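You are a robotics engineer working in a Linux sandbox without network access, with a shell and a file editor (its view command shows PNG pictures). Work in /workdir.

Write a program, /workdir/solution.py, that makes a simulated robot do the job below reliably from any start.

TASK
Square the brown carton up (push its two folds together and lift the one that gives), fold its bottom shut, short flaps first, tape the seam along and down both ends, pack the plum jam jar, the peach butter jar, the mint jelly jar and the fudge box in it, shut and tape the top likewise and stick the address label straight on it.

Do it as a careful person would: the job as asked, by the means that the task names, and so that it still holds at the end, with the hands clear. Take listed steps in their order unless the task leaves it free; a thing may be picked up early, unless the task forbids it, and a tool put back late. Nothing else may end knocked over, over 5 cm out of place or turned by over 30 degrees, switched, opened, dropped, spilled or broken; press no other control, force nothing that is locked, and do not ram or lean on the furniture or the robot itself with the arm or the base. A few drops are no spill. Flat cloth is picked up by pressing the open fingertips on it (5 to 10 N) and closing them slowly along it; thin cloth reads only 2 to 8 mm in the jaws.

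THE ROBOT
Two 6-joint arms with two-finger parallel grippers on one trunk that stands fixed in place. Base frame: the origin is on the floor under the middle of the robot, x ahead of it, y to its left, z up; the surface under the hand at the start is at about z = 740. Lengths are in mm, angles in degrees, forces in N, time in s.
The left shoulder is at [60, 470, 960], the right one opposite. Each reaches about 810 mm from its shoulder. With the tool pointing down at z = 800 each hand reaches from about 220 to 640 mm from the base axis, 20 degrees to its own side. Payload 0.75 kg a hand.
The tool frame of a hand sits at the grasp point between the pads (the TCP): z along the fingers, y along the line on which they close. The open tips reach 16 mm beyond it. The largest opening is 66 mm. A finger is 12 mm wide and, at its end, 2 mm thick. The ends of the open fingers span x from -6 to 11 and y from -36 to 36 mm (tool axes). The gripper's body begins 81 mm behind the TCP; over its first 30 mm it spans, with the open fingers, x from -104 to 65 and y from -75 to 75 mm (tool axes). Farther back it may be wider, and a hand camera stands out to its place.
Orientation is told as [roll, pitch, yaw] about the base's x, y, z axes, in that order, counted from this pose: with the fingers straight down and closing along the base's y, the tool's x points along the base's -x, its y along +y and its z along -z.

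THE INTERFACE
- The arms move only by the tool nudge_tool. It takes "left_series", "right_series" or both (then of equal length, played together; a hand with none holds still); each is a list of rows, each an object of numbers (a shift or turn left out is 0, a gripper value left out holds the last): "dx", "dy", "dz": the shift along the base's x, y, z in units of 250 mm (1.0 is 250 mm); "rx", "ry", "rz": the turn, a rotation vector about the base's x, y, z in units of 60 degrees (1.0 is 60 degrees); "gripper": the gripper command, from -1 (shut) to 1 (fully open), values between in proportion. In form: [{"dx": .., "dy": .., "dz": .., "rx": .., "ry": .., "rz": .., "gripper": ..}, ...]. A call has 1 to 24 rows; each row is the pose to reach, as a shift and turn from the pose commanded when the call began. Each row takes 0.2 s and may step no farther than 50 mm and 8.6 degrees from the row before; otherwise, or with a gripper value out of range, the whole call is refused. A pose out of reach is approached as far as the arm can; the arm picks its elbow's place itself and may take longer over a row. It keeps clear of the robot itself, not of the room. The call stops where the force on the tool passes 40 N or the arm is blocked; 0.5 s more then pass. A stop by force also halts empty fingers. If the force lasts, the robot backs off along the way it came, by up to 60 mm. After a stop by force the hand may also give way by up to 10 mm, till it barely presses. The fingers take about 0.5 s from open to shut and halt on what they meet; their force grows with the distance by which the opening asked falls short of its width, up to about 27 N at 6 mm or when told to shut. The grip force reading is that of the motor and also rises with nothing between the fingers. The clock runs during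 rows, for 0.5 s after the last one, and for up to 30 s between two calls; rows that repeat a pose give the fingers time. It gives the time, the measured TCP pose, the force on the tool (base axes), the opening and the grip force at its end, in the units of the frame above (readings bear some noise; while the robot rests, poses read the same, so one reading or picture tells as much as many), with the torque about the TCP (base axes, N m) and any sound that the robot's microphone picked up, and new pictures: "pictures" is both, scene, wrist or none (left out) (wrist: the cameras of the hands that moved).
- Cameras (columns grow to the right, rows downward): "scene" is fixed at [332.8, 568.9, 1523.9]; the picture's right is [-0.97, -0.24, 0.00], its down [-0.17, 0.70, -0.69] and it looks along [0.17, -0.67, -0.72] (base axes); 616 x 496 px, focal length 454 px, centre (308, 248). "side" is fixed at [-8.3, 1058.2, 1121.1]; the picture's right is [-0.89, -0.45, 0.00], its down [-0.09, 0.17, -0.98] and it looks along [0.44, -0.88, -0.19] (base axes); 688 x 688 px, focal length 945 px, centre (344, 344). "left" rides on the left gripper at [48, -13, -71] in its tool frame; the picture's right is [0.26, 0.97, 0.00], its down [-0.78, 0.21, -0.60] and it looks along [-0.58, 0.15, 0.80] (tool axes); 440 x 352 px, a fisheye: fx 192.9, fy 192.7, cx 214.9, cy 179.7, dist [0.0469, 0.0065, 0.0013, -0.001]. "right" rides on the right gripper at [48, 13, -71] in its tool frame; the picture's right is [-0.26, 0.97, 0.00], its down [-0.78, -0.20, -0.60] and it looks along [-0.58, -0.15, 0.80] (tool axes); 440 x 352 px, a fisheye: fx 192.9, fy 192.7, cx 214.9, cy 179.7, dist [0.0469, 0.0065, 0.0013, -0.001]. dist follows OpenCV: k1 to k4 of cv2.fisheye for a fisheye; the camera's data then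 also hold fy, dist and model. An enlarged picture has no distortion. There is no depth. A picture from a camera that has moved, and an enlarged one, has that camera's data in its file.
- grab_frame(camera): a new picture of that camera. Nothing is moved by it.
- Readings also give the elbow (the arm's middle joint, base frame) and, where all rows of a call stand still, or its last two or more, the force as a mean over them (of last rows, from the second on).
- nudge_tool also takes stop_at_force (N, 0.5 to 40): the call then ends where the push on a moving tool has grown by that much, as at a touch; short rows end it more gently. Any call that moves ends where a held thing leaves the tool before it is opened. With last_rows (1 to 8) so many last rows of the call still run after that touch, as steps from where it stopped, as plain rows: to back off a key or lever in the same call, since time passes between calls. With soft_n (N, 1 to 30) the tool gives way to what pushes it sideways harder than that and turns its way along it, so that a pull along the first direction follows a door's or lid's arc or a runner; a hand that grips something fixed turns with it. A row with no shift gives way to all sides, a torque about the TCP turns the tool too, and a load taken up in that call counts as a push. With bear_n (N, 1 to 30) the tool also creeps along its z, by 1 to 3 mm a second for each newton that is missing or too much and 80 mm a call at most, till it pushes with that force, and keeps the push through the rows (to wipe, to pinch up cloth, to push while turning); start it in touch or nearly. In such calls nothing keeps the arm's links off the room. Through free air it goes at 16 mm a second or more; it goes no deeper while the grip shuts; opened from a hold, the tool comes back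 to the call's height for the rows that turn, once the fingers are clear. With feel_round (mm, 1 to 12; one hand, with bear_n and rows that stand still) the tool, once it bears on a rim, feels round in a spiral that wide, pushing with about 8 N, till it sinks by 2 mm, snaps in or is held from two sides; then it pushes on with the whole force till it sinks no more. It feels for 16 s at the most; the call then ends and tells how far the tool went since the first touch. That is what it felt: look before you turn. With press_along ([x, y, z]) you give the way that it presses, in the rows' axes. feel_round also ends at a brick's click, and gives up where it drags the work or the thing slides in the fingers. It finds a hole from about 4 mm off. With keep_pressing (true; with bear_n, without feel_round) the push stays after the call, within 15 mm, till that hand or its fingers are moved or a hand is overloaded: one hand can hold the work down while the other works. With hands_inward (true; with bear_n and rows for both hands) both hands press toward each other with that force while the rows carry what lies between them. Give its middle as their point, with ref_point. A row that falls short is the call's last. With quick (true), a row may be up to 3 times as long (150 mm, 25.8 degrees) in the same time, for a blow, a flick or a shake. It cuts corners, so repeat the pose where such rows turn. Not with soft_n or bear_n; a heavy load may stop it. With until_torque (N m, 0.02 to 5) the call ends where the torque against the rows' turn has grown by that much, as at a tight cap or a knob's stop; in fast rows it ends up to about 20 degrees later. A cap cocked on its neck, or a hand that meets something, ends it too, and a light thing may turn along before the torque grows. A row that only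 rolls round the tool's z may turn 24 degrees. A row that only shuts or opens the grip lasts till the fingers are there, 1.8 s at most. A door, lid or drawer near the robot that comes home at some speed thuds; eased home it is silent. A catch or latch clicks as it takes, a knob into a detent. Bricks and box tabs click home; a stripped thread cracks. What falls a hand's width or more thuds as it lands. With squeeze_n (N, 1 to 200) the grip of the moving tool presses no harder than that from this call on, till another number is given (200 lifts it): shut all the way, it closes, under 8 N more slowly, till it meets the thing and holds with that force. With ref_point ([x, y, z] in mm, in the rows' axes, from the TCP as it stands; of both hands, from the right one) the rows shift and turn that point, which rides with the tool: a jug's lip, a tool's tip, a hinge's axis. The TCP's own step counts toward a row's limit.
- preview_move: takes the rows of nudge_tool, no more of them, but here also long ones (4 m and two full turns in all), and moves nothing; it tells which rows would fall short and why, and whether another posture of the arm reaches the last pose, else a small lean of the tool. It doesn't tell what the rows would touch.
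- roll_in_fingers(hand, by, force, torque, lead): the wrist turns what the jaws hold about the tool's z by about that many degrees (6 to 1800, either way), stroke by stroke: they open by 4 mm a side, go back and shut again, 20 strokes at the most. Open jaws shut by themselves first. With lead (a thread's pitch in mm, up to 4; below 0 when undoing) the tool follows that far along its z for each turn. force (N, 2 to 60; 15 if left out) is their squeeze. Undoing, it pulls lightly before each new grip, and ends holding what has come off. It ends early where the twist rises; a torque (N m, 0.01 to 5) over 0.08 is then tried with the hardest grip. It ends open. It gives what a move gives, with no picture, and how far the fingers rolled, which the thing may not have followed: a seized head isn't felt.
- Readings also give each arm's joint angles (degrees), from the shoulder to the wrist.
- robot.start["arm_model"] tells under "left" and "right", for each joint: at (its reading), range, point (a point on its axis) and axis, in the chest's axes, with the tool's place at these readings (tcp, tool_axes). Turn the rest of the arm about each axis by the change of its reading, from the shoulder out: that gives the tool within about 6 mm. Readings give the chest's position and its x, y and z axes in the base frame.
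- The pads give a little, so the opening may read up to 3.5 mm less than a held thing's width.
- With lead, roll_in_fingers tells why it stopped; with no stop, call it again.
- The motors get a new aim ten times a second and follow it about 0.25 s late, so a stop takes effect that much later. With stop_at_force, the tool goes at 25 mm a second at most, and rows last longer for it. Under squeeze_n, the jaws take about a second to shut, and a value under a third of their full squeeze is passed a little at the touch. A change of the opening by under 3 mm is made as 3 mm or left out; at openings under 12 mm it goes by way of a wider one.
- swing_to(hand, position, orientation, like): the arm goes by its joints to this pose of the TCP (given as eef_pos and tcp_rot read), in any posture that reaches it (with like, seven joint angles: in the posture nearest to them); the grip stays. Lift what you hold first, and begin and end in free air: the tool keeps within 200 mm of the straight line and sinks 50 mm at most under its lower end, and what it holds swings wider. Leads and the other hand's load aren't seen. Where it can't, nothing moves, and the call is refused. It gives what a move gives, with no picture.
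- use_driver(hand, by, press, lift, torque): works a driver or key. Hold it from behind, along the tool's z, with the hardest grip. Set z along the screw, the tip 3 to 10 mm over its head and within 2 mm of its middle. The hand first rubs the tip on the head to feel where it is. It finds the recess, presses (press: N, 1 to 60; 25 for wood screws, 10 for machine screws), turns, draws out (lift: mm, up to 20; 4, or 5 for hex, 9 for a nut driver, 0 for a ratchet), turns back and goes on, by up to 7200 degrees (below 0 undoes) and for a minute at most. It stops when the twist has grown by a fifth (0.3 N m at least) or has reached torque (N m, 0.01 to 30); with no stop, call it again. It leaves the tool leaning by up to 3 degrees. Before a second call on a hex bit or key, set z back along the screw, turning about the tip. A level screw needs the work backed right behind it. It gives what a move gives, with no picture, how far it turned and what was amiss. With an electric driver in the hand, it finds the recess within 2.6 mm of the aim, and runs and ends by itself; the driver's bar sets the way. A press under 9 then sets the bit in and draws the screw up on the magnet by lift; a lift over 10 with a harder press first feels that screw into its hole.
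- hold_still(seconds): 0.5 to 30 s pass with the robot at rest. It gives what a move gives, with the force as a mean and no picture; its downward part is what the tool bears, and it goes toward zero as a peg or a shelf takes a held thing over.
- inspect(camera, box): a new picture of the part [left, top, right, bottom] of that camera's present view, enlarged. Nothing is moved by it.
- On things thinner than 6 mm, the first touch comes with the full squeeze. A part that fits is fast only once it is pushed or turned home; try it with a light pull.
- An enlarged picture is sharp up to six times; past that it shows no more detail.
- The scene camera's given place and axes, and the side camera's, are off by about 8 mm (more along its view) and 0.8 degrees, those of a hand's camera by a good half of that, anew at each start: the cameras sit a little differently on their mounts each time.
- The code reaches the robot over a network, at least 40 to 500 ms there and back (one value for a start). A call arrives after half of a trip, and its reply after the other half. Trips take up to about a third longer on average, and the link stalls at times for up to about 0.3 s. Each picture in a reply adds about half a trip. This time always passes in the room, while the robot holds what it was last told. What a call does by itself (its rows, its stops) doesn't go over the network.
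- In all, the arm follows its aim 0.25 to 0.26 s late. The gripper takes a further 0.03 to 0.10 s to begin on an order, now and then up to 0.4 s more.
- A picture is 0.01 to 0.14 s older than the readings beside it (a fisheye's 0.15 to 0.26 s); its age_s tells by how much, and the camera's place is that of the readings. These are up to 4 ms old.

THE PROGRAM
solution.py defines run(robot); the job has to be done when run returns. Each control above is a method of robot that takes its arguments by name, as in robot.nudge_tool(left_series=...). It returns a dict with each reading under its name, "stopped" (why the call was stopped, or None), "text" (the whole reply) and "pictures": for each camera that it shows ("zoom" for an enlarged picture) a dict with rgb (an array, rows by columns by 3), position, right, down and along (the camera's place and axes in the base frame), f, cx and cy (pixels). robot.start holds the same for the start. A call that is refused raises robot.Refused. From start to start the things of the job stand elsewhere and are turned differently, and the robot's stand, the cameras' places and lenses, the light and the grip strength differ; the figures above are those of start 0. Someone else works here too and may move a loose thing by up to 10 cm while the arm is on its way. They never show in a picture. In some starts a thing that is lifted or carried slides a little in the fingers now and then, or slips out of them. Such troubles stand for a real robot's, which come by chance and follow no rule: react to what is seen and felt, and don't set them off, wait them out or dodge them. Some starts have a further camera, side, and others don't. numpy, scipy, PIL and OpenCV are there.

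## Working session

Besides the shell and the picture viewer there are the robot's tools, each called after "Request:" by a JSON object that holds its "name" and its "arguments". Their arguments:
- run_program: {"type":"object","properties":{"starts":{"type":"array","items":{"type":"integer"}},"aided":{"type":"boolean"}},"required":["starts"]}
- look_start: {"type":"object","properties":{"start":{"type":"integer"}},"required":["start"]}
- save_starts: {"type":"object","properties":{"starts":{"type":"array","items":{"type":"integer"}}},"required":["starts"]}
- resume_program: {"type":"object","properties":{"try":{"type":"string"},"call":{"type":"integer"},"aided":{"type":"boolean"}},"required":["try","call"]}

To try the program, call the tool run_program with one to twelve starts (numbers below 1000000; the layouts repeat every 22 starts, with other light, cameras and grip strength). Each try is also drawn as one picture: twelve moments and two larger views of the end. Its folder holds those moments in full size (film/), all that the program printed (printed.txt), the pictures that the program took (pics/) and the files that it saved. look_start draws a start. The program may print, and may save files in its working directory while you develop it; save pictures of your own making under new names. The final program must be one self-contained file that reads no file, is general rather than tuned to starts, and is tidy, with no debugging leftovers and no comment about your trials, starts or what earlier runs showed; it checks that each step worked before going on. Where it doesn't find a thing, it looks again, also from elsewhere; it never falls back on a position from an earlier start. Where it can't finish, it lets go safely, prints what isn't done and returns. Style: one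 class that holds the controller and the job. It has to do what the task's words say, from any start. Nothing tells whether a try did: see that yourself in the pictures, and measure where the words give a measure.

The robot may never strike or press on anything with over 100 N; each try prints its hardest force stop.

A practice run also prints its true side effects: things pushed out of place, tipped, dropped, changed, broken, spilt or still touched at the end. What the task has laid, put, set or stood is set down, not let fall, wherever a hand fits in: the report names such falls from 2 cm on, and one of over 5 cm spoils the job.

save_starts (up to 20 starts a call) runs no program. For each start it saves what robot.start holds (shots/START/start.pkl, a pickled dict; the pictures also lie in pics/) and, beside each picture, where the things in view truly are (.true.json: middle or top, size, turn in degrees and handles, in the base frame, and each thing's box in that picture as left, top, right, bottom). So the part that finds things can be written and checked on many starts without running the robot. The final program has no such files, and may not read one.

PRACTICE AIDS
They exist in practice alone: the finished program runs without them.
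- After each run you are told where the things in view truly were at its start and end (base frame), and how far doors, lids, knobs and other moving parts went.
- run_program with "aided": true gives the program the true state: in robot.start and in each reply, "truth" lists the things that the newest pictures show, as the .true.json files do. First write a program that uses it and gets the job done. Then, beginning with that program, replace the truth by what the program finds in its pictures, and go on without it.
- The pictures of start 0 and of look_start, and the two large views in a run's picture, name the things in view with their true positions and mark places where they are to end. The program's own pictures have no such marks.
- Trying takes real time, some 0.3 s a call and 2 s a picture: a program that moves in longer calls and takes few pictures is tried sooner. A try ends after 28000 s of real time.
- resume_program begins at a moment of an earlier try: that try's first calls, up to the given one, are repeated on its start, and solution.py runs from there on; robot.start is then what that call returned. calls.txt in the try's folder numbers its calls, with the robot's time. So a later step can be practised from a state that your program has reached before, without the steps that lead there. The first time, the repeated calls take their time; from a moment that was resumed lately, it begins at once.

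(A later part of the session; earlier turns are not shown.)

```bash
cd /workdir && cat src/c_calibrate.py src/d_see.py src/j_find.py src/k_open.py
```

```text
    # ------------------------------------------------------------------ cameras

    def look(self, side):
        """A picture from a hand's camera, with the joint angles it was taken at."""
        self.reply = self.robot.hold_still(seconds=.5)
        view = dict(self.robot.grab_frame(camera=side)['pictures'][side])
        view.update(side=side, joints=self.joints(side), opening=self.opening(side))
        point, rot = forward(side, view['joints'])
        view['mount'] = (rot.T @ (view['position'] - point),
                         rot.T @ np.c_[view['right'], view['down'], view['along']])
        return self.place_camera(view)

    def place_camera(self, view):
        error = self.errors[view['side']]
        point, rot = self.true_pose(view['side'], view['joints'])
        view['eye'] = point + rot @ (view['mount'][0] + error[9:12])
        view['axes'] = rot @ from_rotvec(error[12:]) @ view['mount'][1]
        return view

    @staticmethod
    def lens(view, angle):
        """Picture radius, in focal lengths, of a ray `angle` radians off the fisheye's axis."""
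        return angle * np.polyval([*view['dist'][::-1], 1], angle * angle)

    def rays(self, view, pixels):
        """Directions, in the camera's axes, that these pixels look along."""
        flat = (np.asarray(pixels, float) - (view['cx'], view['cy'])) / (view['f'], view['fy'])
        radius = np.linalg.norm(flat, axis=-1, keepdims=True) + 1e-9
        angles = np.linspace(0, 1.6, 800)
        angle = np.interp(radius, self.lens(view, angles), angles)
        return np.concatenate([flat / radius * np.sin(angle), np.cos(angle)], -1)

    def project(self, view, points):
        local = (points - view['eye']) @ view['axes']
        radius = np.linalg.norm(local[..., :2], axis=-1, keepdims=True) + 1e-9
        scale = self.lens(view, np.arctan2(radius, local[..., 2:])) / radius
        return local[..., :2] * scale * (view['f'], view['fy']) + (view['cx'], view['cy'])

    def match_features(self, views):
        """Rays to the same spots from pairs of views: (view, view, ray, ray), as arrays."""
        sift = cv2.SIFT_create(700, contrastThreshold=.015, enable_precise_upscale=True)
        found = []
        for view in views:
            points, marks = sift.detectAndCompute(
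                cv2.cvtColor(view['rgb'], cv2.COLOR_RGB2GRAY), None)
            small = [i for i, point in enumerate(points) if point.size < 12]
            marks = np.sqrt(marks[small] / marks[small].sum(1, keepdims=True))
            found.append((self.rays(view, [points[i].pt for i in small]), marks))
        matches = []
        for i, (rays_i, marks_i) in enumerate(found):
            for j, (rays_j, marks_j) in enumerate(found[:i]):
                unlike = 1 - marks_i @ marks_j.T
                best = unlike.argmin(1)
                least, second = np.partition(unlike, 1, axis=1)[:, :2].T
                on_fingers = np.linalg.norm(rays_i - rays_j[best], axis=1) < .02
                good = ((least < .55 * second) & ~on_fingers
                        & (unlike.argmin(0)[best] == np.arange(len(best))))
                matches += [(i, j, rays_i[k], rays_j[best[k]]) for k in np.flatnonzero(good)]
        return [np.array(column) for column in zip(*matches)]

    def calibrate(self, views):
        """Finds the errors of joints and camera mounts with which all views agree."""
        first, second, rays_a, rays_b = self.match_features(views)
        spread = np.tile(vec(1, .4, .4, 3, 2, 3, 2, 2, 1, 4, 4, 4, .3, .3, .3), 2)

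        def misses(x):
            self.errors = {'left': x[:15].copy(), 'right': x[15:].copy()}
            eyes = np.array([self.place_camera(view)['eye'] for view in views])
            axes = np.array([view['axes'] for view in views])
            a = np.einsum('nij,nj->ni', axes[first], rays_a)
            b = np.einsum('nij,nj->ni', axes[second], rays_b)
            base = unit(eyes[second] - eyes[first])
            across_a, across_b = np.cross(base, a), np.cross(base, b)
            size = np.sqrt((across_a**2 + across_b**2).sum(1) + .01)
            return (across_a * b).sum(1) / size * views[0]['f']

        x = np.zeros(30)
        for gate, scale in ((25, 5), (6, 1.5), (2, .5)):
            kept = np.abs(misses(x)) < gate

            def residuals(x):
                soft = np.sqrt(np.log1p((misses(x)[kept] / scale)**2))
                return np.r_[np.copysign(soft, misses(x)[kept]) * .5, x / spread]
            x = least_squares(residuals, x, x_scale=spread, ftol=1e-4).x
        return np.count_nonzero(np.abs(misses(x)) < 1)


    # ------------------------------------------------------------------ seeing

    def unhidden(self, view):
        """Where a picture shows the room, and not the fingers or the rim of the lens."""
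        rows, columns = view['rgb'].shape[:2]
        mask = np.zeros((rows, columns), np.uint8)
        cv2.circle(mask, (round(view['cx']), round(view['cy'])), 215, 1, -1)
        point, rot = self.true_pose(view['side'], view['joints'])
        for k in (1, -1):
            rings = np.array([[(x * half, k * (view['opening'] / 2 + y), z)
                               for x in (1, 0, -1) for y in (-2, thick)]
                              for z in np.linspace(19, -73, 14)
                              for half, thick in [np.minimum(vec(8, 4) + (16 - z) * vec(.32, .4), 27)]])
            pixels = self.project(view, point + rings @ rot.T).astype(np.int32)
            for pair in zip(pixels, pixels[1:]):
                cv2.fillConvexPoly(mask, cv2.convexHull(np.vstack(pair)), 0)
        return mask.astype(np.float32)

    def tints(self, view):
        """The picture as warmth, redness, brightness and a fourth layer that is 1 where it counts."""
        if 'tints' not in view:
            red, green, blue = np.moveaxis(np.log(view['rgb'].astype(np.float32) + 6), 2, 0)
            mask, light = self.unhidden(view), (red + green + blue) / 3
            around = cv2.blur(light * mask, (101, 101)) / (cv2.blur(mask, (101, 101)) + 1e-6)
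            view['tints'] = np.dstack([red - blue, 1.7 * (.58 * red - green + .42 * blue),
                                       light - around, mask])
        return view['tints'] - np.append(self.table_tint[view['side']], 0).astype(np.float32)

    def sample(self, view, image, points):
        """What an image of this view holds at a two-dimensional array of points."""
        return cv2.remap(image, self.project(view, points).astype(np.float32), None, cv2.INTER_LINEAR)

    def balance_colours(self, views):
        """Takes the table's own tint, as each camera shows it, for neutral."""
        table = level_grid(vec(480, 0, TABLE), 160, 560, 20)
        for side in SIGN:
            seen = np.vstack([self.sample(view, self.tints(view), table).reshape(-1, 4)
                              for view in views if view['side'] == side])
            self.table_tint[side] += np.median(seen[seen[:, 3] > .99, :3], axis=0) * (1, 1, 0)

    def top_view(self, views, grid):
        """The tints of a level grid of points, from the views that see each point best."""
        total = np.zeros(grid.shape[:2] + (4,))
        for view in views:
            seen = self.sample(view, self.tints(view), grid)
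            ray = view['eye'] - grid
            weight = (seen[..., 3] > .99) * (1e5 * ray[..., 2] / np.linalg.norm(ray, axis=2)**3 / 300)**2
            total += seen * weight[..., None]
        return (total[..., :3] / (total[..., 3:] + 1e-9)).astype(np.float32)

    @staticmethod
    def likeness(top, shapes, yaw, step):
        """For each point of a top view, how well a pattern laid there correlates with it."""
        size = max(math.hypot(abs(x) + a, abs(y) + b) + r for x, y, a, b, r, _ in shapes) + 12
        grid = level_grid(0, size, size, step) @ rz(yaw)
        pattern, mask = np.zeros(grid.shape, np.float32), np.zeros(grid.shape[:2], np.float32)
        for *shape, tint in shapes:
            distance = outside(grid, *shape)
            pattern += np.clip(.5 - distance / (step + 1), 0, 1)[..., None] * (tint - pattern)
            mask = np.maximum(mask, distance < size / 8)
        mask /= mask.sum()
        pattern -= (pattern * mask[..., None]).sum((0, 1))
        product = sum(cv2.filter2D(top[..., i], -1, pattern[..., i] * mask) for i in range(3))
        variance = (cv2.filter2D(top * top, -1, mask) - cv2.filter2D(top, -1, mask)**2).sum(2)
        expected = (pattern**2 * mask[..., None]).sum()
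        return product / np.sqrt(expected * (np.maximum(variance, 0) + expected / 8))

    def match_pattern(self, name, views, centre, span, yaws, step, avoid=()):
        """The (likeness, place, yaw) that fits a thing's pattern best within a span of a centre."""
        margin = 225 if name == CARTON else 175 if name == GUN else 100
        grid = level_grid(vec(*centre[:2], 0), span[0] + margin, span[1] + margin, step)
        allowed = outside(grid, *centre[:2], *span, 0) <= 0
        for place in avoid:
            allowed &= outside(grid, *place[:2], 0, 0, 45) > 0
        layers = [(self.top_view(views, grid + Z * z), shapes) for z, shapes in PATTERNS[name]]
        best = -1, centre, 0
        for yaw in yaws:
            fits = allowed * np.mean([self.likeness(*layer, yaw, step) for layer in layers], axis=0)
            if fits.max() > best[0]:
                best = fits.max(), grid[np.unravel_index(fits.argmax(), fits.shape)], yaw
        return best

    def locate(self, name, views, centre, span, yaws, avoid=()):
        """The same, first roughly and then to the millimetre."""
        step = 5 if name in (CARTON, GUN) else 3
        _, centre, yaw = self.match_pattern(name, views, centre, span, yaws, step, avoid)
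        yaws = [0] if name in JARS else yaw + np.arange(-6, 6.1, 1.5)
        fit, centre, yaw = self.match_pattern(name, views, centre, (9, 9), yaws, step / 3)
        return fit, vec(*centre[:2], PATTERNS[name][0][0]), yaw

    # ------------------------------------------------------------------ finding things

    def watch(self, *sides):
        """Pictures of the carton from above the near corners of the table."""
        for side in sides:
            k = SIGN[side]
            self.swing(side, (vec(260, k * 205 + self.things[CARTON][0][1] / 2, 1040), hand(-k * 55)))
        self.move(**{side: [self.shifted(side, 0, 66)] for side in sides})
        return [self.look(side) for side in sides]

    def survey(self):
        views = []
        for side in SIGN:
            self.swing_joints(side, TOUR[-1])
        for side in SIGN:
            for joints in TOUR:
                self.swing_joints(side, joints)
                views.append(self.look(side))
        self.calibrate(views)
        self.find_all(views)

    # ------------------------------------------------------------------ opening the carton

    def at(self, x, y, z, rot, *opening):
        """Fingertips at a place in the carton's frame."""
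        centre, yaw = self.things[CARTON]
        return tips_at(centre + rz(yaw) @ vec(x, y, z), rz(yaw) @ rot, *opening)

    def gap(self):
        """The y of the gun's left side and of the feeder's right side."""
        (gun, _), (feeder, yaw) = self.things[GUN], self.things[FEEDER]
        return gun[1] + 65, feeder[1] - np.abs(cos_sin(yaw)).sum() * 60

    def work_place(self):
        """Where the carton stands for taping and packing."""
        low, high = self.gap()
        return vec(400, max(min(-5, high - 190), low + 115, -35), 0)

    @staticmethod
    def on_fold(k, inward, z, lean=None):
        """Place and attitude of open fingers at the flat carton's left (1) or right (-1) fold."""
        lean = lean or 14.5 - 1.5 * k
        return 0, k * (HALF_FLAT - inward), z + 10.5 * cos_sin(lean)[1], hand(-k * 90, 90 - lean)

    def next_stop(self, yaw):
        """Where the flat carton is slid to: far turns are made where there is most room."""
        place, heading = self.flat_place
        if abs(yaw - heading) > 58:
            return vec(430, sum(self.gap()) / 2, TABLE), yaw + np.sign(heading - yaw) * 58
        return place, heading

    def fold_room(self, centre, yaw):
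        """How clear of gun and feeder the flat carton is, with a hand beside each fold."""
        shape = np.vstack([rectangle(122, 174), rectangle(70, 110)] + [
            hand_outline(side, tips_at(vec(x, y, z), rot), 66)
            for side, k in SIGN.items() for x, y, z, rot in [self.on_fold(k, -12, 0)]])
        return self.clearance(shape @ rz(yaw).T + centre, (CARTON,) + ITEMS)

    def plan_squaring(self):
        """Chooses where the flat carton is to lie, and notes what it sweeps on its way there."""
        self.flat_place = min(
            ((vec(x, y, TABLE), yaw) for x, y, yaw in itertools.product(
                range(375, 511, 15), range(-120, 161, 8), range(-15, 16, 5))),
            key=lambda place: (5 * max(0, 15 - self.fold_room(*place)) + abs(place[0][0] - 450) / 6
                               + abs(place[0][1]) / 10 + abs(place[1]) / 2))
        centre, yaw = self.things[CARTON]
        self.swept = rectangle(122, 240) @ rz(self.flat_place[1]).T + self.flat_place[0]
        while True:
            place, heading = self.next_stop(yaw)
            self.swept = np.vstack([self.swept] + [
                rectangle(122, 174) @ rz(yaw + (heading - yaw) * t).T + centre + (place - centre) * t
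                for t in np.linspace(.2, 1, 5)])
            centre, yaw = place, heading
            if yaw == self.flat_place[1]:
                return

    def line_up_flat(self):
        """Slides the flat carton, under both hands, to where its folds can be got at."""
        for _ in range(8):
            centre, yaw = self.find_carton('flat')
            place, heading = self.next_stop(yaw)
            shift, turn = place - centre, heading - yaw
            self.trace('room', round(self.fold_room(centre, yaw)), place, heading)
            if (abs(turn) < 7 and np.linalg.norm(shift) < 20
                    and self.fold_room(centre, yaw) > min(9, self.fold_room(place, heading) - 4)):
                return

            def spot(k, t, z):
                point = centre + shift * t + rz(turn * (t - .5)) @ Y * k * 72 + Z * z
                return within_reach(SIDE[k], tips_at(point, hand(-k * 90, 70), 0))

            self.both(lambda k: [spot(k, 0, 130), spot(k, 0, 30)])
            self.settle(*SIGN)
            self.both(lambda k: [spot(k, 0, 1)], speed=40)
            self.both(lambda k: [spot(k, t, 1) for t in (.25, .5, .75, 1)], speed=50)
            self.trace('dragged')
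            self.both(lambda k: [spot(k, 1, 18)], speed=15)
            self.both(lambda k: [spot(k, 1, 130)])
        raise Unfinished('the flat carton would not slide into place')

    def square(self, height):
        """Pushes the folds together, lifts the right one and bends the walls past square.

        The walls give only when the fingertips meet the folds at their very hinges: the left one
        on the table, the right one about `height` over it. False if they stay flat.
        """
        floor, hinge = {1: 0, -1: 0}, {1: .3, -1: height}

        def fold(k, inward, z, lean=None):
            return self.at(*self.on_fold(k, inward, z + floor[k], lean), 66)

        def pushing(k, inward, lift=0):
            return fold(k, inward, hinge[k] + lift * (k < 0))

        def raised(k, angle, z=3):
            c, s = cos_sin(angle)
            if k > 0:
                return fold(k, 6, z, max(13, angle - 39))
            return fold(k, 9 + 145 * (1 - c), 2 + 140 * s, 20)

        def bent(k, angle):
            c, s = cos_sin(angle)
            if k > 0:
                return fold(k, 6 + 200 * (1 - c), 3 + 200 * s, 51 + angle * .3)
            return fold(k, 154 - min(angle, 10) / 2, 142, 20 + angle * .15)

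        def span():
            return np.linalg.norm(self.tips('left') - self.tips('right'))

        self.both(lambda k: [fold(k, 0, 130), fold(k, -15, 16)])
        self.settle(*SIGN)
        self.both(lambda k: [fold(k, -15, -5)], speed=30)
        floor = {k: self.pose(side)[0][2] - fold(k, 0, 0)[0][2] for k, side in SIDE.items()}
        self.trace('floor', vec(*floor.values()))
        self.both(lambda k: [fold(k, -17, 12), pushing(k, -9)], speed=30)
        self.settle(*SIGN, within=.6)
        self.both(lambda k: [pushing(k, -3)], speed=25)
        self.settle(*SIGN, within=.6)
        self.both(lambda k: [pushing(k, 0), pushing(k, 7, 4)], speed=25)
        flat = span()
        self.trace('flat', round(flat))
        if flat > 2 * HALF_FLAT - 5:
            self.both(lambda k: [pushing(k, 8, 28), pushing(k, 19, 28), pushing(k, 19, 68)], speed=20)
        self.trace('gave', round(flat - span()))
        if not 5 < flat - span() < 21:
            self.both(lambda k: [pushing(k, 6, 3), pushing(k, -12, 3), fold(k, -12, 130)], speed=50)
            return False
        self.both(lambda k: [raised(k, angle, .3) for angle in (38, 47, 56)], speed=50)
        self.trace('56')
        self.both(lambda k: [raised(k, 57)])
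        low, high = self.gap()
        self.things[CARTON] = vec(450, np.clip(0, low + 145, high - 240) - 72, TABLE), 0
        self.both(lambda k: [raised(k, 57)], speed=50, turn=15)
        self.trace('57')
        self.both(lambda k: [raised(k, angle) for angle in (68, 79, 90)], speed=50)
        self.trace('square')
        self.both(lambda k: [bent(k, a) for a in (4, 10, 20)], speed=50)
        self.trace('half')
        self.both(lambda k: [bent(k, a) for a in (30, 40, 50)], speed=50)
        self.trace('bent')
        self.both(lambda k: [bent(k, a) for a in (40, 30, 20, 10, 0)], speed=60)
        self.move(left=[self.shifted('left', vec(0, 25, 10)), self.shifted('left', vec(0, 50, 170))],
                  right=[self.shifted('right', vec(0, -50, 0)), self.shifted('right', vec(0, -70, 70))],
                  speed=80)
        return True

    def stand_up(self):
        """Takes the open carton by both short bottom flaps and stands it on its top end."""
        centre, yaw = self.things[CARTON]
        middle = centre + rz(yaw) @ (rx(self.skew) @ Z * HALF_WIDTH + Z * 1.5)
        place = self.work_place() * (0, .5, 0) + X * 390

        def flap(k, t, height, back=0, *opening):
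            axes = rz(yaw * (1 - t)) @ ry(90 * t)
            skewed = axes @ rx(self.skew * max(1 - 2 * t, 0))
            rot = axes @ hand(0, 17)
            point = middle + (place - middle) * min(1.5 * t, 1)
            point = vec(*point[:2], height) + axes @ Y * k * HALF_LENGTH + skewed @ vec(-85, 0, 30)
            return (point - rot[:, 2] * back, rot) + opening

        for side, k in SIGN.items():
            self.swing(side, flap(k, 0, middle[2] + 80, 70), flap(k, 0, middle[2]), flap(k, 1, 878))
        self.both(lambda k: [flap(k, 0, middle[2], 60, 50)])
        self.settle(*SIGN)
        self.both(lambda k: [flap(k, 0, middle[2])], speed=70)
        self.both(lambda k: [flap(k, 0, middle[2], 0, 0)], hold=4)
        self.trace('pinched')
        self.both(lambda k: [flap(k, t, z) for t, z in ((.17, 860), (.45, 888), (.72, 895), (1, 878))],
                  speed=100)
        self.both(lambda k: [flap(k, 1, 858)], speed=40)
        self.trace('stood')
        self.both(lambda k: [flap(k, 1, 861, 0, 40)], hold=3)
        self.move(**{side: [self.shifted(side, Z * 10), within_reach(side, self.shifted(side, Z * 75))]
                     for side in SIGN})
        self.things[CARTON] = place, -90

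    def crease_short_flaps(self):
        """Bends both short bottom flaps right in, so that they spring back only to shut."""
        def straddle(k, out, z, lean, opening):
            return self.at(-k * out, 7, z - 4, rz(90) @ rx(-k * lean) @ DOWN, opening)

        def push(k, angle, radius, lean, opening, off=0):
            out, z = on_flap(HALF_LENGTH, angle, radius, off)
            c, s = cos_sin(lean)
            return straddle(k, out + c * opening / 2, z - s * opening / 2, lean, opening)

        self.both(lambda k: [push(k, 0, 120, 25, 0, 30), push(k, 0, 50, 25, 0, 25)])
        self.settle(*SIGN)
        self.both(lambda k: [push(k, *way) for way in (
            (0, 50, 25, 0), (25, 50, 20, 0), (50, 46, 10, 30), (75, 42, 5, 60), (100, 38, 5, 60),
            (125, 35, 5, 60))], speed=60)
        for opening in (30, 16, 8):
            self.both(lambda k: [straddle(k, 104 - opening / 2, -25, 5, opening)], speed=30, hold=1)
        self.trace('creased')
        self.both(lambda k: [straddle(k, 85, -22, 5, 60), straddle(k, 85, 50, 10, 60),
                             straddle(k, 100, 110, 15, 60)], speed=60)
```

```bash
cd /workdir && cat src/m_pack.py src/n_shut.py src/o_tape.py src/p_label.py src/x_job.py
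```

```text
    # ------------------------------------------------------------------ packing

    def clearance(self, points, but=()):
        """Least distance from these points to the things on the table."""
        return min(block_distance(points, BLOCKS[self.shape if name == CARTON else name], *place)
                   for name, place in self.things.items() if name not in but)

    def grasp(self, name, heading, flatter, lean):
        """The pose that holds an item, and the one to come at it from.

        A jar is come at level, so that the fingers centre it, the box from above.
        """
        centre, yaw = self.things[name]
        box = name == FUDGE
        rot = rz(heading + box * wrap(yaw - heading, 180)) @ rx(lean) @ hand(0, PACK_PITCH - flatter)
        point = vec(*centre[:2], TABLE + (32 if box else 51) - abs(lean) / 3) - rot[:, 2] * 8
        return (point, rot), (point - 45 * unit(rot[:, 2] * (1, 1, box)), rot)

    def grasp_cost(self, name, side, way):
        poses = self.grasp(name, *way)
        joints = [self.postures(side, pose)[0] for pose in poses]
        if reach(side, *poses[0]) > 590 or min(map(joint_room, joints)) < 5:
            return math.inf
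        outline = np.vstack([hand_outline(side, pose, 66) for pose in poses])
        room = min(self.clearance(outline, [name]), outline[:, 2].min() - TABLE + 10,
                   np.maximum(outline[:, 0] - PLATFORM[0], outline[:, 2] - PLATFORM[1]).min())
        return (4 * max(0, 15 - room) + 2 * (way[1] + abs(way[2]))
                + 2 * max(0, 22 - min(q[4] for q in joints)) + max(abs(q[3]) for q in joints) / 20
                + abs(joints[0][5]) / 20 + reach(side, poses[0][0], DOWN) / 20)

    def choose_grasp(self, name):
        """The arm, and the heading, flatness and lean of its hand, that suit an item best."""
        if name == FUDGE:
            ways = [(self.things[name][1] + turn, 0, lean)
                    for turn in (0, 180) for lean in range(-30, 31, 10)]
        else:
            ways = [(heading, flatter, 0)
                    for heading in range(-180, 180, 15) for flatter in (0, 8, 16)]
        cost, side, way = min((self.grasp_cost(name, side, way), side, way)
                              for side in SIGN for way in ways)
        if cost == math.inf:
            raise Unfinished(f'the {name} is out of reach')
        return side, way

    def holds(self, side, name):
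        return abs(self.opening(side) - WIDTHS[name]) < 7

    def pick(self, name):
        """Takes an item up. Gives the arm and the way its hand stands to the item."""
        for _ in range(5):
            side, way = self.choose_grasp(name)
            point, rot = self.grasp(name, *way)[1]
            self.swing(side, within_reach(side, (point + Z * 130, rot)))
            self.grip(side, 66)
            if not self.still_there(name, side):
                continue
            self.go(side, within_reach(side, self.grasp(name, *way)[1]))
            self.settle(side)
            if self.still_there(name, side):
                grasp = self.grasp(name, *way)[0]
                self.go(side, grasp, speed=60)
                self.grip(side, 0, squeeze_n=10 if name == FUDGE else 200)
                self.payload[side] = .05 if name == FUDGE else .2
                self.go(side, within_reach(side, self.shifted(side, Z * 20)), speed=60)
                self.trace('picked', name, way)
                if self.holds(side, name):
                    return side, way
                self.let_go(side, 66)
            self.go(side, within_reach(side, self.shifted(side, Z * 130)))
        raise Unfinished(f'the {name} could not be picked up')

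    def let_go(self, side, opening):
        self.grip(side, opening, squeeze_n=200)
        self.payload[side] = 0

    def in_lane(self, name, centre):
        """Whether an item here would be in the way of the work on the carton."""
        if centre[0] < 605 and abs(centre[1] - self.work_place()[1]) < 270:
            return True
        return self.shape == 'flat' and block_distance(self.swept, BLOCKS[name], centre, 0) < 25

    def free_spot(self, name, side):
        """A bare place aside, handy for this arm and near the item."""
        centre = self.things[name][0]
        spots = [vec(x, y * SIGN[side], TABLE) for x in range(420, 641, 20) for y in range(200, 561, 20)]
        return min(spots, key=lambda spot: (
            1000 * (self.in_lane(name, spot) or not self.is_bare(spot))
            + 10 * max(0, 90 - self.clearance(spot[None], [name]))
            + abs(np.linalg.norm((spot - SHOULDER[side])[:2]) - 550)
            + np.linalg.norm(spot - centre) / 5))

    def set_aside(self, name, side, way):
        """Carries the held item to a free spot and turns it for a good grasp."""
        start, rot = self.grasp(name, *way)[0]
        spot = self.free_spot(name, side)

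        def cost(heading):
            self.things[name] = spot, heading
            return (self.grasp_cost(name, side, (heading, *way[1:]))
                    + self.grasp_cost(name, side, (heading, 0, 0)) + abs(wrap(heading - way[0])) / 15)

        heading = min(range(-90, 91, 15), key=cost)
        self.things[name] = spot, heading
        point, turned = self.grasp(name, heading, *way[1:])[0]
        self.go(side, within_reach(side, (start + Z * 95, rot)), (point + Z * 95, turned),
                (point + Z * 15, turned))
        self.lower(side, point[2] - 1)
        self.trace('aside', name, spot)
        self.let_go(side, 66)
        self.go(side, within_reach(side, self.shifted(side, Z * 130)))

    def clear_lane(self):
        self.widen_gap()
        self.plan_squaring()
        for name in ITEMS:
            if self.in_lane(name, self.things[name][0]):
                self.set_aside(name, *self.pick(name))

    def put_in(self, name, side, grasp, end):
        """Takes the held item in at the far side, where the hand fits, and over to its slot."""
        k = SIGN[side]
        level = grasp[0][2] + 7

        def pose(x, y, above, turn):
            centre, yaw = self.things[CARTON]
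            rot = hand(yaw - k * (90 - turn), PACK_PITCH)
            point = centre + rz(yaw) @ vec(x, -k * y, 0) - rot[:, 2] * 8
            return within_reach(side, (vec(*point[:2], level + above), rot))

        entry, slot = (28, (8, 24, 8, 5)) if name == FUDGE else (34, (end * 52, 43, 8, end * 35))
        self.go(side, within_reach(side, (grasp[0] + Z * 190, grasp[1])), pose(0, entry, 195, 0))
        self.go(side, pose(0, entry, 178, 0), speed=60)
        self.settle(side, within=3)
        self.go(side, pose(0, entry, 40, 0), speed=70)
        self.trace('in')
        self.go(side, pose(*slot), speed=40)
        self.lower(side, level - 2)
        self.trace('down')
        self.let_go(side, WIDTHS[name] + 8)
        self.go(side, pose(slot[0] * .8, entry, 35, slot[3] * .8), pose(0, entry, 50, 0), speed=50)
        self.go(side, pose(0, entry, 150, 0))
        self.shift(side, vec(-40, k * 170, 20), 66)
        del self.things[name]

    def pack(self):
        ends = {side: [1, -1] for side in SIGN}
        for name in ITEMS:
            self.find_carton('open')
            side, way = self.pick(name)
            if any(way[1:]):
                self.set_aside(name, side, way)
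                side, way = self.pick(name)
            self.put_in(name, side, self.grasp(name, *way)[0], 0 if name == FUDGE else ends[side].pop())

    # ------------------------------------------------------------------ folding

    def hold_short_flaps(self):
        """Folds both short flaps in; the right hand's open fingers end up one on each."""
        def near(angle, out=0):
            x, z = on_flap(HALF_LENGTH, angle, 45, out)
            return self.at(-x, 18, z - 4, hand(-15, 45), 0)

        def far(angle, out=0):
            x, z = on_flap(HALF_LENGTH, angle, min(52 + angle / 3, 66), out)
            return self.at(x - 33, -14, z - 4, hand(90, 55 + min(angle, 90) / 5, 180), 66)

        for side, (point, rot, opening) in (('left', near(0, 25)), ('right', far(0, 25))):
            self.swing(side, within_reach(side, (point + Z * 70, rot)))
            self.go(side, (point, rot, opening))
        self.settle('left', 'right')
        self.move(left=[near(a) for a in (0, 15, 30, 45, 60, 75, 90, 98)],
                  right=[far(a) for a in (0, 10, 20, 30, 40, 50, 60, 70)], speed=50)
        self.trace('near')
        self.go('right', far(85), far(100), speed=40)
        self.trace('far')
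        self.go('left', near(80), near(70, 30), self.at(-170, 60, 120, hand(-15, 45)), speed=80)
        self.trace('both')

    def left_flap(self, angle, out=0):
        y, z = on_flap(HALF_WIDTH, angle, 56, out)
        return self.at(-20, y, z + 3, HOLDING, 0)

    def right_flap(self, angle, out=0):
        y, z = on_flap(HALF_WIDTH, angle, 54, out)
        return self.at(-62, -y, z + 3, hand(90, 50, 180), 0)

    def shut_top(self):
        """Ends with the left hand across the seam, holding both long flaps."""
        self.hold_short_flaps()
        point, rot, _ = self.left_flap(0, 25)
        self.swing('left', (point + Z * 70, rot))
        self.go('left', self.left_flap(0, 25))
        self.settle('left')
        self.go('left', *[self.left_flap(a) for a in (0, 15, 30, 45, 60, 75, 90, 103)], speed=50)
        self.trace('left')
        self.shift('right', Z * 100)
        self.fold_right_flap()
        self.go('left', self.left_flap(75), speed=50)
        self.hold_seam()

    def fold_right_flap(self):
        point, rot, _ = self.right_flap(0, 25)
        self.swing('right', (point + Z * 60, rot))
        self.go('right', self.right_flap(0, 25))
        self.settle('right')
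        self.go('right', *[self.right_flap(a) for a in (0, 15, 30, 45, 60, 75, 90, 103)], speed=50)
        self.trace('right')

    def hold_seam(self):
        """The left hand goes from its flap across the seam and holds both; the right lets go."""
        self.go('left', self.at(-20, 0, 22, HOLDING), self.at(-20, -17, 12, HOLDING),
                self.at(-20, -17, -14, HOLDING), speed=50)
        self.go('right', self.right_flap(80, 20), self.at(-62, -120, 100, hand(90, 50, 180), 50))
        self.trace('hold')
        self.find_carton('inverted' if self.shape == 'standing' else 'shut', 'right')

    def shut_bottom(self):
        """Turns the carton by one long flap, folds the other, then that one, and holds both."""
        start, yaw = self.things[CARTON]
        place, heading = self.work_place(), -14
        place[2] = start[2]

        def pinch(angle, back=0, *opening):
            x, y, z = Y * HALF_WIDTH + rx(angle) @ vec(-70 - back, 0, 48)
            return self.at(x, y, z, rx(angle) @ hand(0, 8), *opening)

        above, path = (pinch(0, 70)[0] + Z * 40, pinch(0)[1]), []
        for t in np.linspace(1, 0, 7):
            self.things[CARTON] = start + (place - start) * t, yaw + (heading + 4 - yaw) * t
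            path.insert(0, pinch(0))
        self.swing('left', above, *path)
        self.go('left', pinch(0, 50, 44))
        self.settle('left')
        self.go('left', pinch(0), speed=60)
        self.grip('left', 0)
        self.trace('pinched')
        self.go('left', *path, speed=60, turn=20)
        self.things[CARTON] = place, heading
        self.trace('turned')
        self.find_carton('standing', 'right')
        self.fold_right_flap()
        self.go('left', *[pinch(a) for a in (0, 20, 40, 60, 72, 45)], speed=50)
        self.trace('rolled')
        self.go('left', pinch(45, 0, 30), pinch(45, 0), pinch(45, 60), speed=50)
        self.shift('left', vec(0, 40, 60), 0)
        self.swing('left', self.at(-20, 90, 110, HOLDING))
        self.go('left', self.left_flap(40, 15), *[self.left_flap(a) for a in (45, 60, 75)], speed=50)
        self.hold_seam()

    def flip(self):
        """Squeezes the long walls between both hands and turns the carton the right way up."""
        start, yaw = self.things[CARTON]
        place = self.work_place()

        def wall(k, t, z, y=68):
            point = start + (place - start) * t
            pitch = 12 + (33 if t < .5 else 23) * abs(cos_sin(180 * t)[0])**3
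            heading = yaw + (-10 - yaw) * t
            return tips_at(vec(*point[:2], z) + rz(heading) @ Y * k * y,
                           hand(heading - k * 90, pitch, 180 + k * 180 * t), 66)

        for side, k in SIGN.items():
            self.swing(side, wall(k, 0, 930, 110))
        self.both(lambda k: [wall(k, 0, 834, 100)])
        self.settle(*SIGN)
        self.both(lambda k: [wall(k, 0, 834)], speed=30)
        self.trace('squeezed')
        grip = np.mean([self.pose(side)[0][2] for side in SIGN]) - wall(1, 0, 0)[0][2]
        self.both(lambda k: [wall(k, 0, 920)], speed=60)
        self.trace('up')
        for t in np.linspace(0, 1, 13)[1:]:
            self.both(lambda k: [wall(k, t, 920)])
            self.trace(round(t, 2))
        height = wall(1, 1, TABLE + start[2] + 3 - grip)[0][2]
        self.both(lambda k: [wall(k, 1, TABLE + start[2] + 28 - grip)], speed=60)
        self.move(**{side: [self.shifted(side, Z * (height - self.pose(side)[0][2] - 2))]
                     for side in SIGN}, speed=30)
        self.trace('set down')
        self.both(lambda k: [wall(k, 1, 822, 105), wall(k, 1, 980, 150)], speed=100)
        self.things[CARTON] = vec(*place[:2], 840), -10

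    # ------------------------------------------------------------------ taping

    def gun_lying(self, roll, up=0, turn=0):
        """The hand on the gun's handle, with the gun rolled up about its length on the table."""
        centre, yaw = self.things[GUN]
        c, s = cos_sin(roll)
        axes = rz(yaw + turn) @ rx(roll)
        handle = vec(*centre[:2], TABLE + 29 * c + 48 * s + up) - rz(yaw) @ GUN_CENTRE
        return handle + axes @ self.gun_grip[0], axes @ self.gun_grip[1]

    def grip_gun(self):
        self.gun_grip = GUN_GRIP
        point = self.gun_lying(0)[0]
        rot = self.gun_lying(10)[1]
        self.swing_joints('right', self.postures('right', (point - rot[:, 2] * 130, rot))[1])
        self.go('right', (point - rot[:, 2] * 50, rot, 50))
        self.settle('right')
        self.go('right', (point, rot), speed=60)
        self.grip('right', 0)

    def leave_gun(self):
        self.let_go('right', 60)
        self.shift('right', -130 * self.goal('right')[1][:, 2])

    def widen_gap(self):
        """Slides the gun aside for the time being, where it leaves too little room to work in."""
        low, high = self.gap()
        centre, yaw = self.gun_home = self.things[GUN]
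        side = rectangle(154, 62, 20) @ rz(yaw).T + (*centre[:2], TABLE)
        shift = 0
        while (high - low + shift < 480
               and self.clearance(side - Y * (shift + 5), (CARTON, GUN)) > 18):
            shift += 5
        if shift > 25:
            self.grip_gun()
            self.shift('right', -Y * shift, speed=40)
            self.things[GUN] = centre - Y * shift, yaw
            self.leave_gun()
            self.still_there(GUN, 'right')

    def take_gun(self):
        self.grip_gun()
        self.payload['right'] = .45
        self.go('right', *[self.gun_lying(roll) for roll in (10, 20, 30, 40)], self.gun_lying(55, 30),
                self.gun_lying(75, 90, -10), self.gun_lying(90, 200, -25), turn=20)

    def put_gun_back(self):
        self.go('right', self.gun_lying(90, 280, -25), self.gun_lying(90, 200, -25),
                self.gun_lying(75, 90, -10), self.gun_lying(55, 30), turn=20)
        self.settle('right')
        self.go('right', *[self.gun_lying(roll) for roll in (40, 30, 20, 10)], turn=20, speed=40)
        self.leave_gun()

    def roller_at(self, x, z, pitch, twist=0):
        """The hand that puts the roller here over the seam; a twist of the wrist presses it on."""
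        centre, yaw = self.things[CARTON]
        axes = rz(yaw) @ ry(pitch) @ rx(90)
        point = centre + rz(yaw) @ vec(x, 0, z) + axes @ (self.gun_grip[0] - ROLLER)
        return point, rz(yaw) @ ry(pitch + twist) @ rx(90) @ self.gun_grip[1]

    def roll(self, *places, speed=30):
        done = self.go('right', *[self.roller_at(*place) for place in places], speed=speed, turn=15)
        self.tape_report(places[-1])
        return done

    def tape_seam(self):
        """One strip: up the far end, along the seam and down the near end."""
        self.go('right', self.gun_lying(90, self.things[CARTON][0][2] - 610, -25))
        self.roll((150, 90, 45), (138, 40, 84), speed=120)
        self.measure_gun()
        self.roll((132, -45, 84), speed=60)
        self.settle('right')
        self.roll((116, -45, 84), (110, -45, 84, 22))
        self.roll((110, -8, 84, 22))
        self.roll((116, -8, 84))
        self.measure_gun()
        self.roll((116, 24, 86), (90, 24, 88))
        self.roll((82, 4, 88), (72, -8, 88))
        self.roll((55, -9, 88))
        self.go('left', self.shifted('left', Z * 50), self.at(-20, 50, 40, HOLDING),
                self.at(-20, 50, -14, HOLDING), speed=60)
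        self.roll((-20, -9, 86), speed=40)
        self.roll((-75, -9, 84))
        self.roll((-100, -9, 82), (-128, -4, 78))
        self.roll((-128, -14, 40))
        self.measure_gun()
        self.roll((-128, -14, 40))
        self.settle('right')
        self.roll((-112, -14, 40), (-108, -14, 40, -20))
        self.roll((-108, -50, 40, -20))
        for pitch in (47, 54, 60):
            self.roll((-108, -50, pitch, -20))
            if 'snap' in self.reply['text']:
                break
        self.roll((-125, -50, 48), (-150, -50, 48), (-150, 50, 48), speed=60)
        self.go('left', self.shifted('left', Z * 70), self.shifted('left', vec(30, 100, 100)))
        self.roll((0, 120, 45), speed=100)

    # ------------------------------------------------------------------ labelling

    def label_pinch(self, heading, up=0, back=0):
        """The left hand on the corner of the label that stands out from the feeder."""
        centre, yaw = self.things[LABEL]
        axes = rz(yaw + 90)
        point = centre + axes @ (vec(-49, 22, up) - rz(heading) @ X * back)
        return tips_at(point, axes @ hand(heading, 15, -90))

    def take_label(self):
        def room(heading):
            poses = [self.label_pinch(heading, 0, back) for back in (0, 45)]
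            wrists = [point - rot[:, 2] * HAND for point, rot in poses]
            return min(min(wrist[0] for wrist in wrists) - 240, 0) - abs(heading + 70)

        heading = max(range(-80, -44, 10), key=room)
        self.swing('left', self.label_pinch(heading, 110, 60), self.label_pinch(heading),
                   self.at(-49, 51, 20, hand(heading, 15, -90)))
        self.go('left', self.label_pinch(heading, 0, 45) + (24,))
        self.settle('left')
        self.still_there(LABEL, 'left')
        self.go('left', self.label_pinch(heading), speed=30)
        self.grip('left', 0)
        self.trace('label', heading)
        axes = rz(self.things[LABEL][1] + 90)
        self.go('left', *[self.shifted('left', axes @ shift)
                          for shift in ((0, 0, 15), (-20, 0, 40), (-60, 0, 80))], speed=30)
        return heading

    def stick_label(self):
        """Lays the label on the left top flap, along the seam, and presses it on."""
        heading = self.take_label()

        def laid(z, pitch, droop):
            return self.at(-49, 51, z, ry(-droop) @ hand(heading, pitch, -90))

        def dab(x, y, z):
            return self.at(x, y, z, hand(90, 60), 50)

        self.swing('right', dab(0, -60, 150)[:2])
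        self.go('left', self.shifted('left', Z * 50), laid(90, 8, 15))
        self.settle('left')
        self.look('left')
        self.go('left', laid(40, 8, 15), laid(25, 8, 12), laid(14, 12, 5), laid(7, 15, 0), speed=30)
        self.go('right', dab(22, 22, 30))
        self.go('right', dab(22, 22, -6), speed=40)
        self.trace('pressed')
        self.grip('left', 14)
        self.shift('left', -40 * self.goal('left')[1][:, 2], speed=30)
        self.shift('left', vec(0, 60, 100), 66)
        for x, y in ((22, 57), (22, 5), (-22, 5), (-22, 30), (-22, 57)):
            self.go('right', self.shifted('right', Z * 26), dab(x, y, 20), dab(x, y, -6), speed=70)
        self.shift('right', vec(0, -80, 120), 66)

    # ------------------------------------------------------------------ the job

    def open_carton(self):
        for height in (5.5, 6.5, 4.5, 7.3, 5.5, 3.5):
            self.line_up_flat()
            if self.square(height):
                self.find_carton('tube')
                return
        raise Unfinished('the carton would not square up')

    def make_bottom(self):
        self.stand_up()
        self.find_carton('standing')
        self.crease_short_flaps()
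        self.find_carton('standing')

    def tape(self):
        self.take_gun()
        self.tape_seam()
        if self.shape == 'shut':
            self.things[GUN] = self.gun_home
        self.put_gun_back()
        self.find_carton(self.shape)

    def top(self):
        self.find_carton('open')
        self.shut_top()

    def label(self):
        self.stick_label()
        self.find_carton('shut')

    def steps(self):
        return [('survey', self.survey), ('lane', self.clear_lane), ('open', self.open_carton),
                ('stand', self.make_bottom), ('bottom', self.shut_bottom), ('tape1', self.tape),
                ('flip', self.flip), ('pack', self.pack), ('top', self.top), ('tape2', self.tape),
                ('label', self.label)]
```

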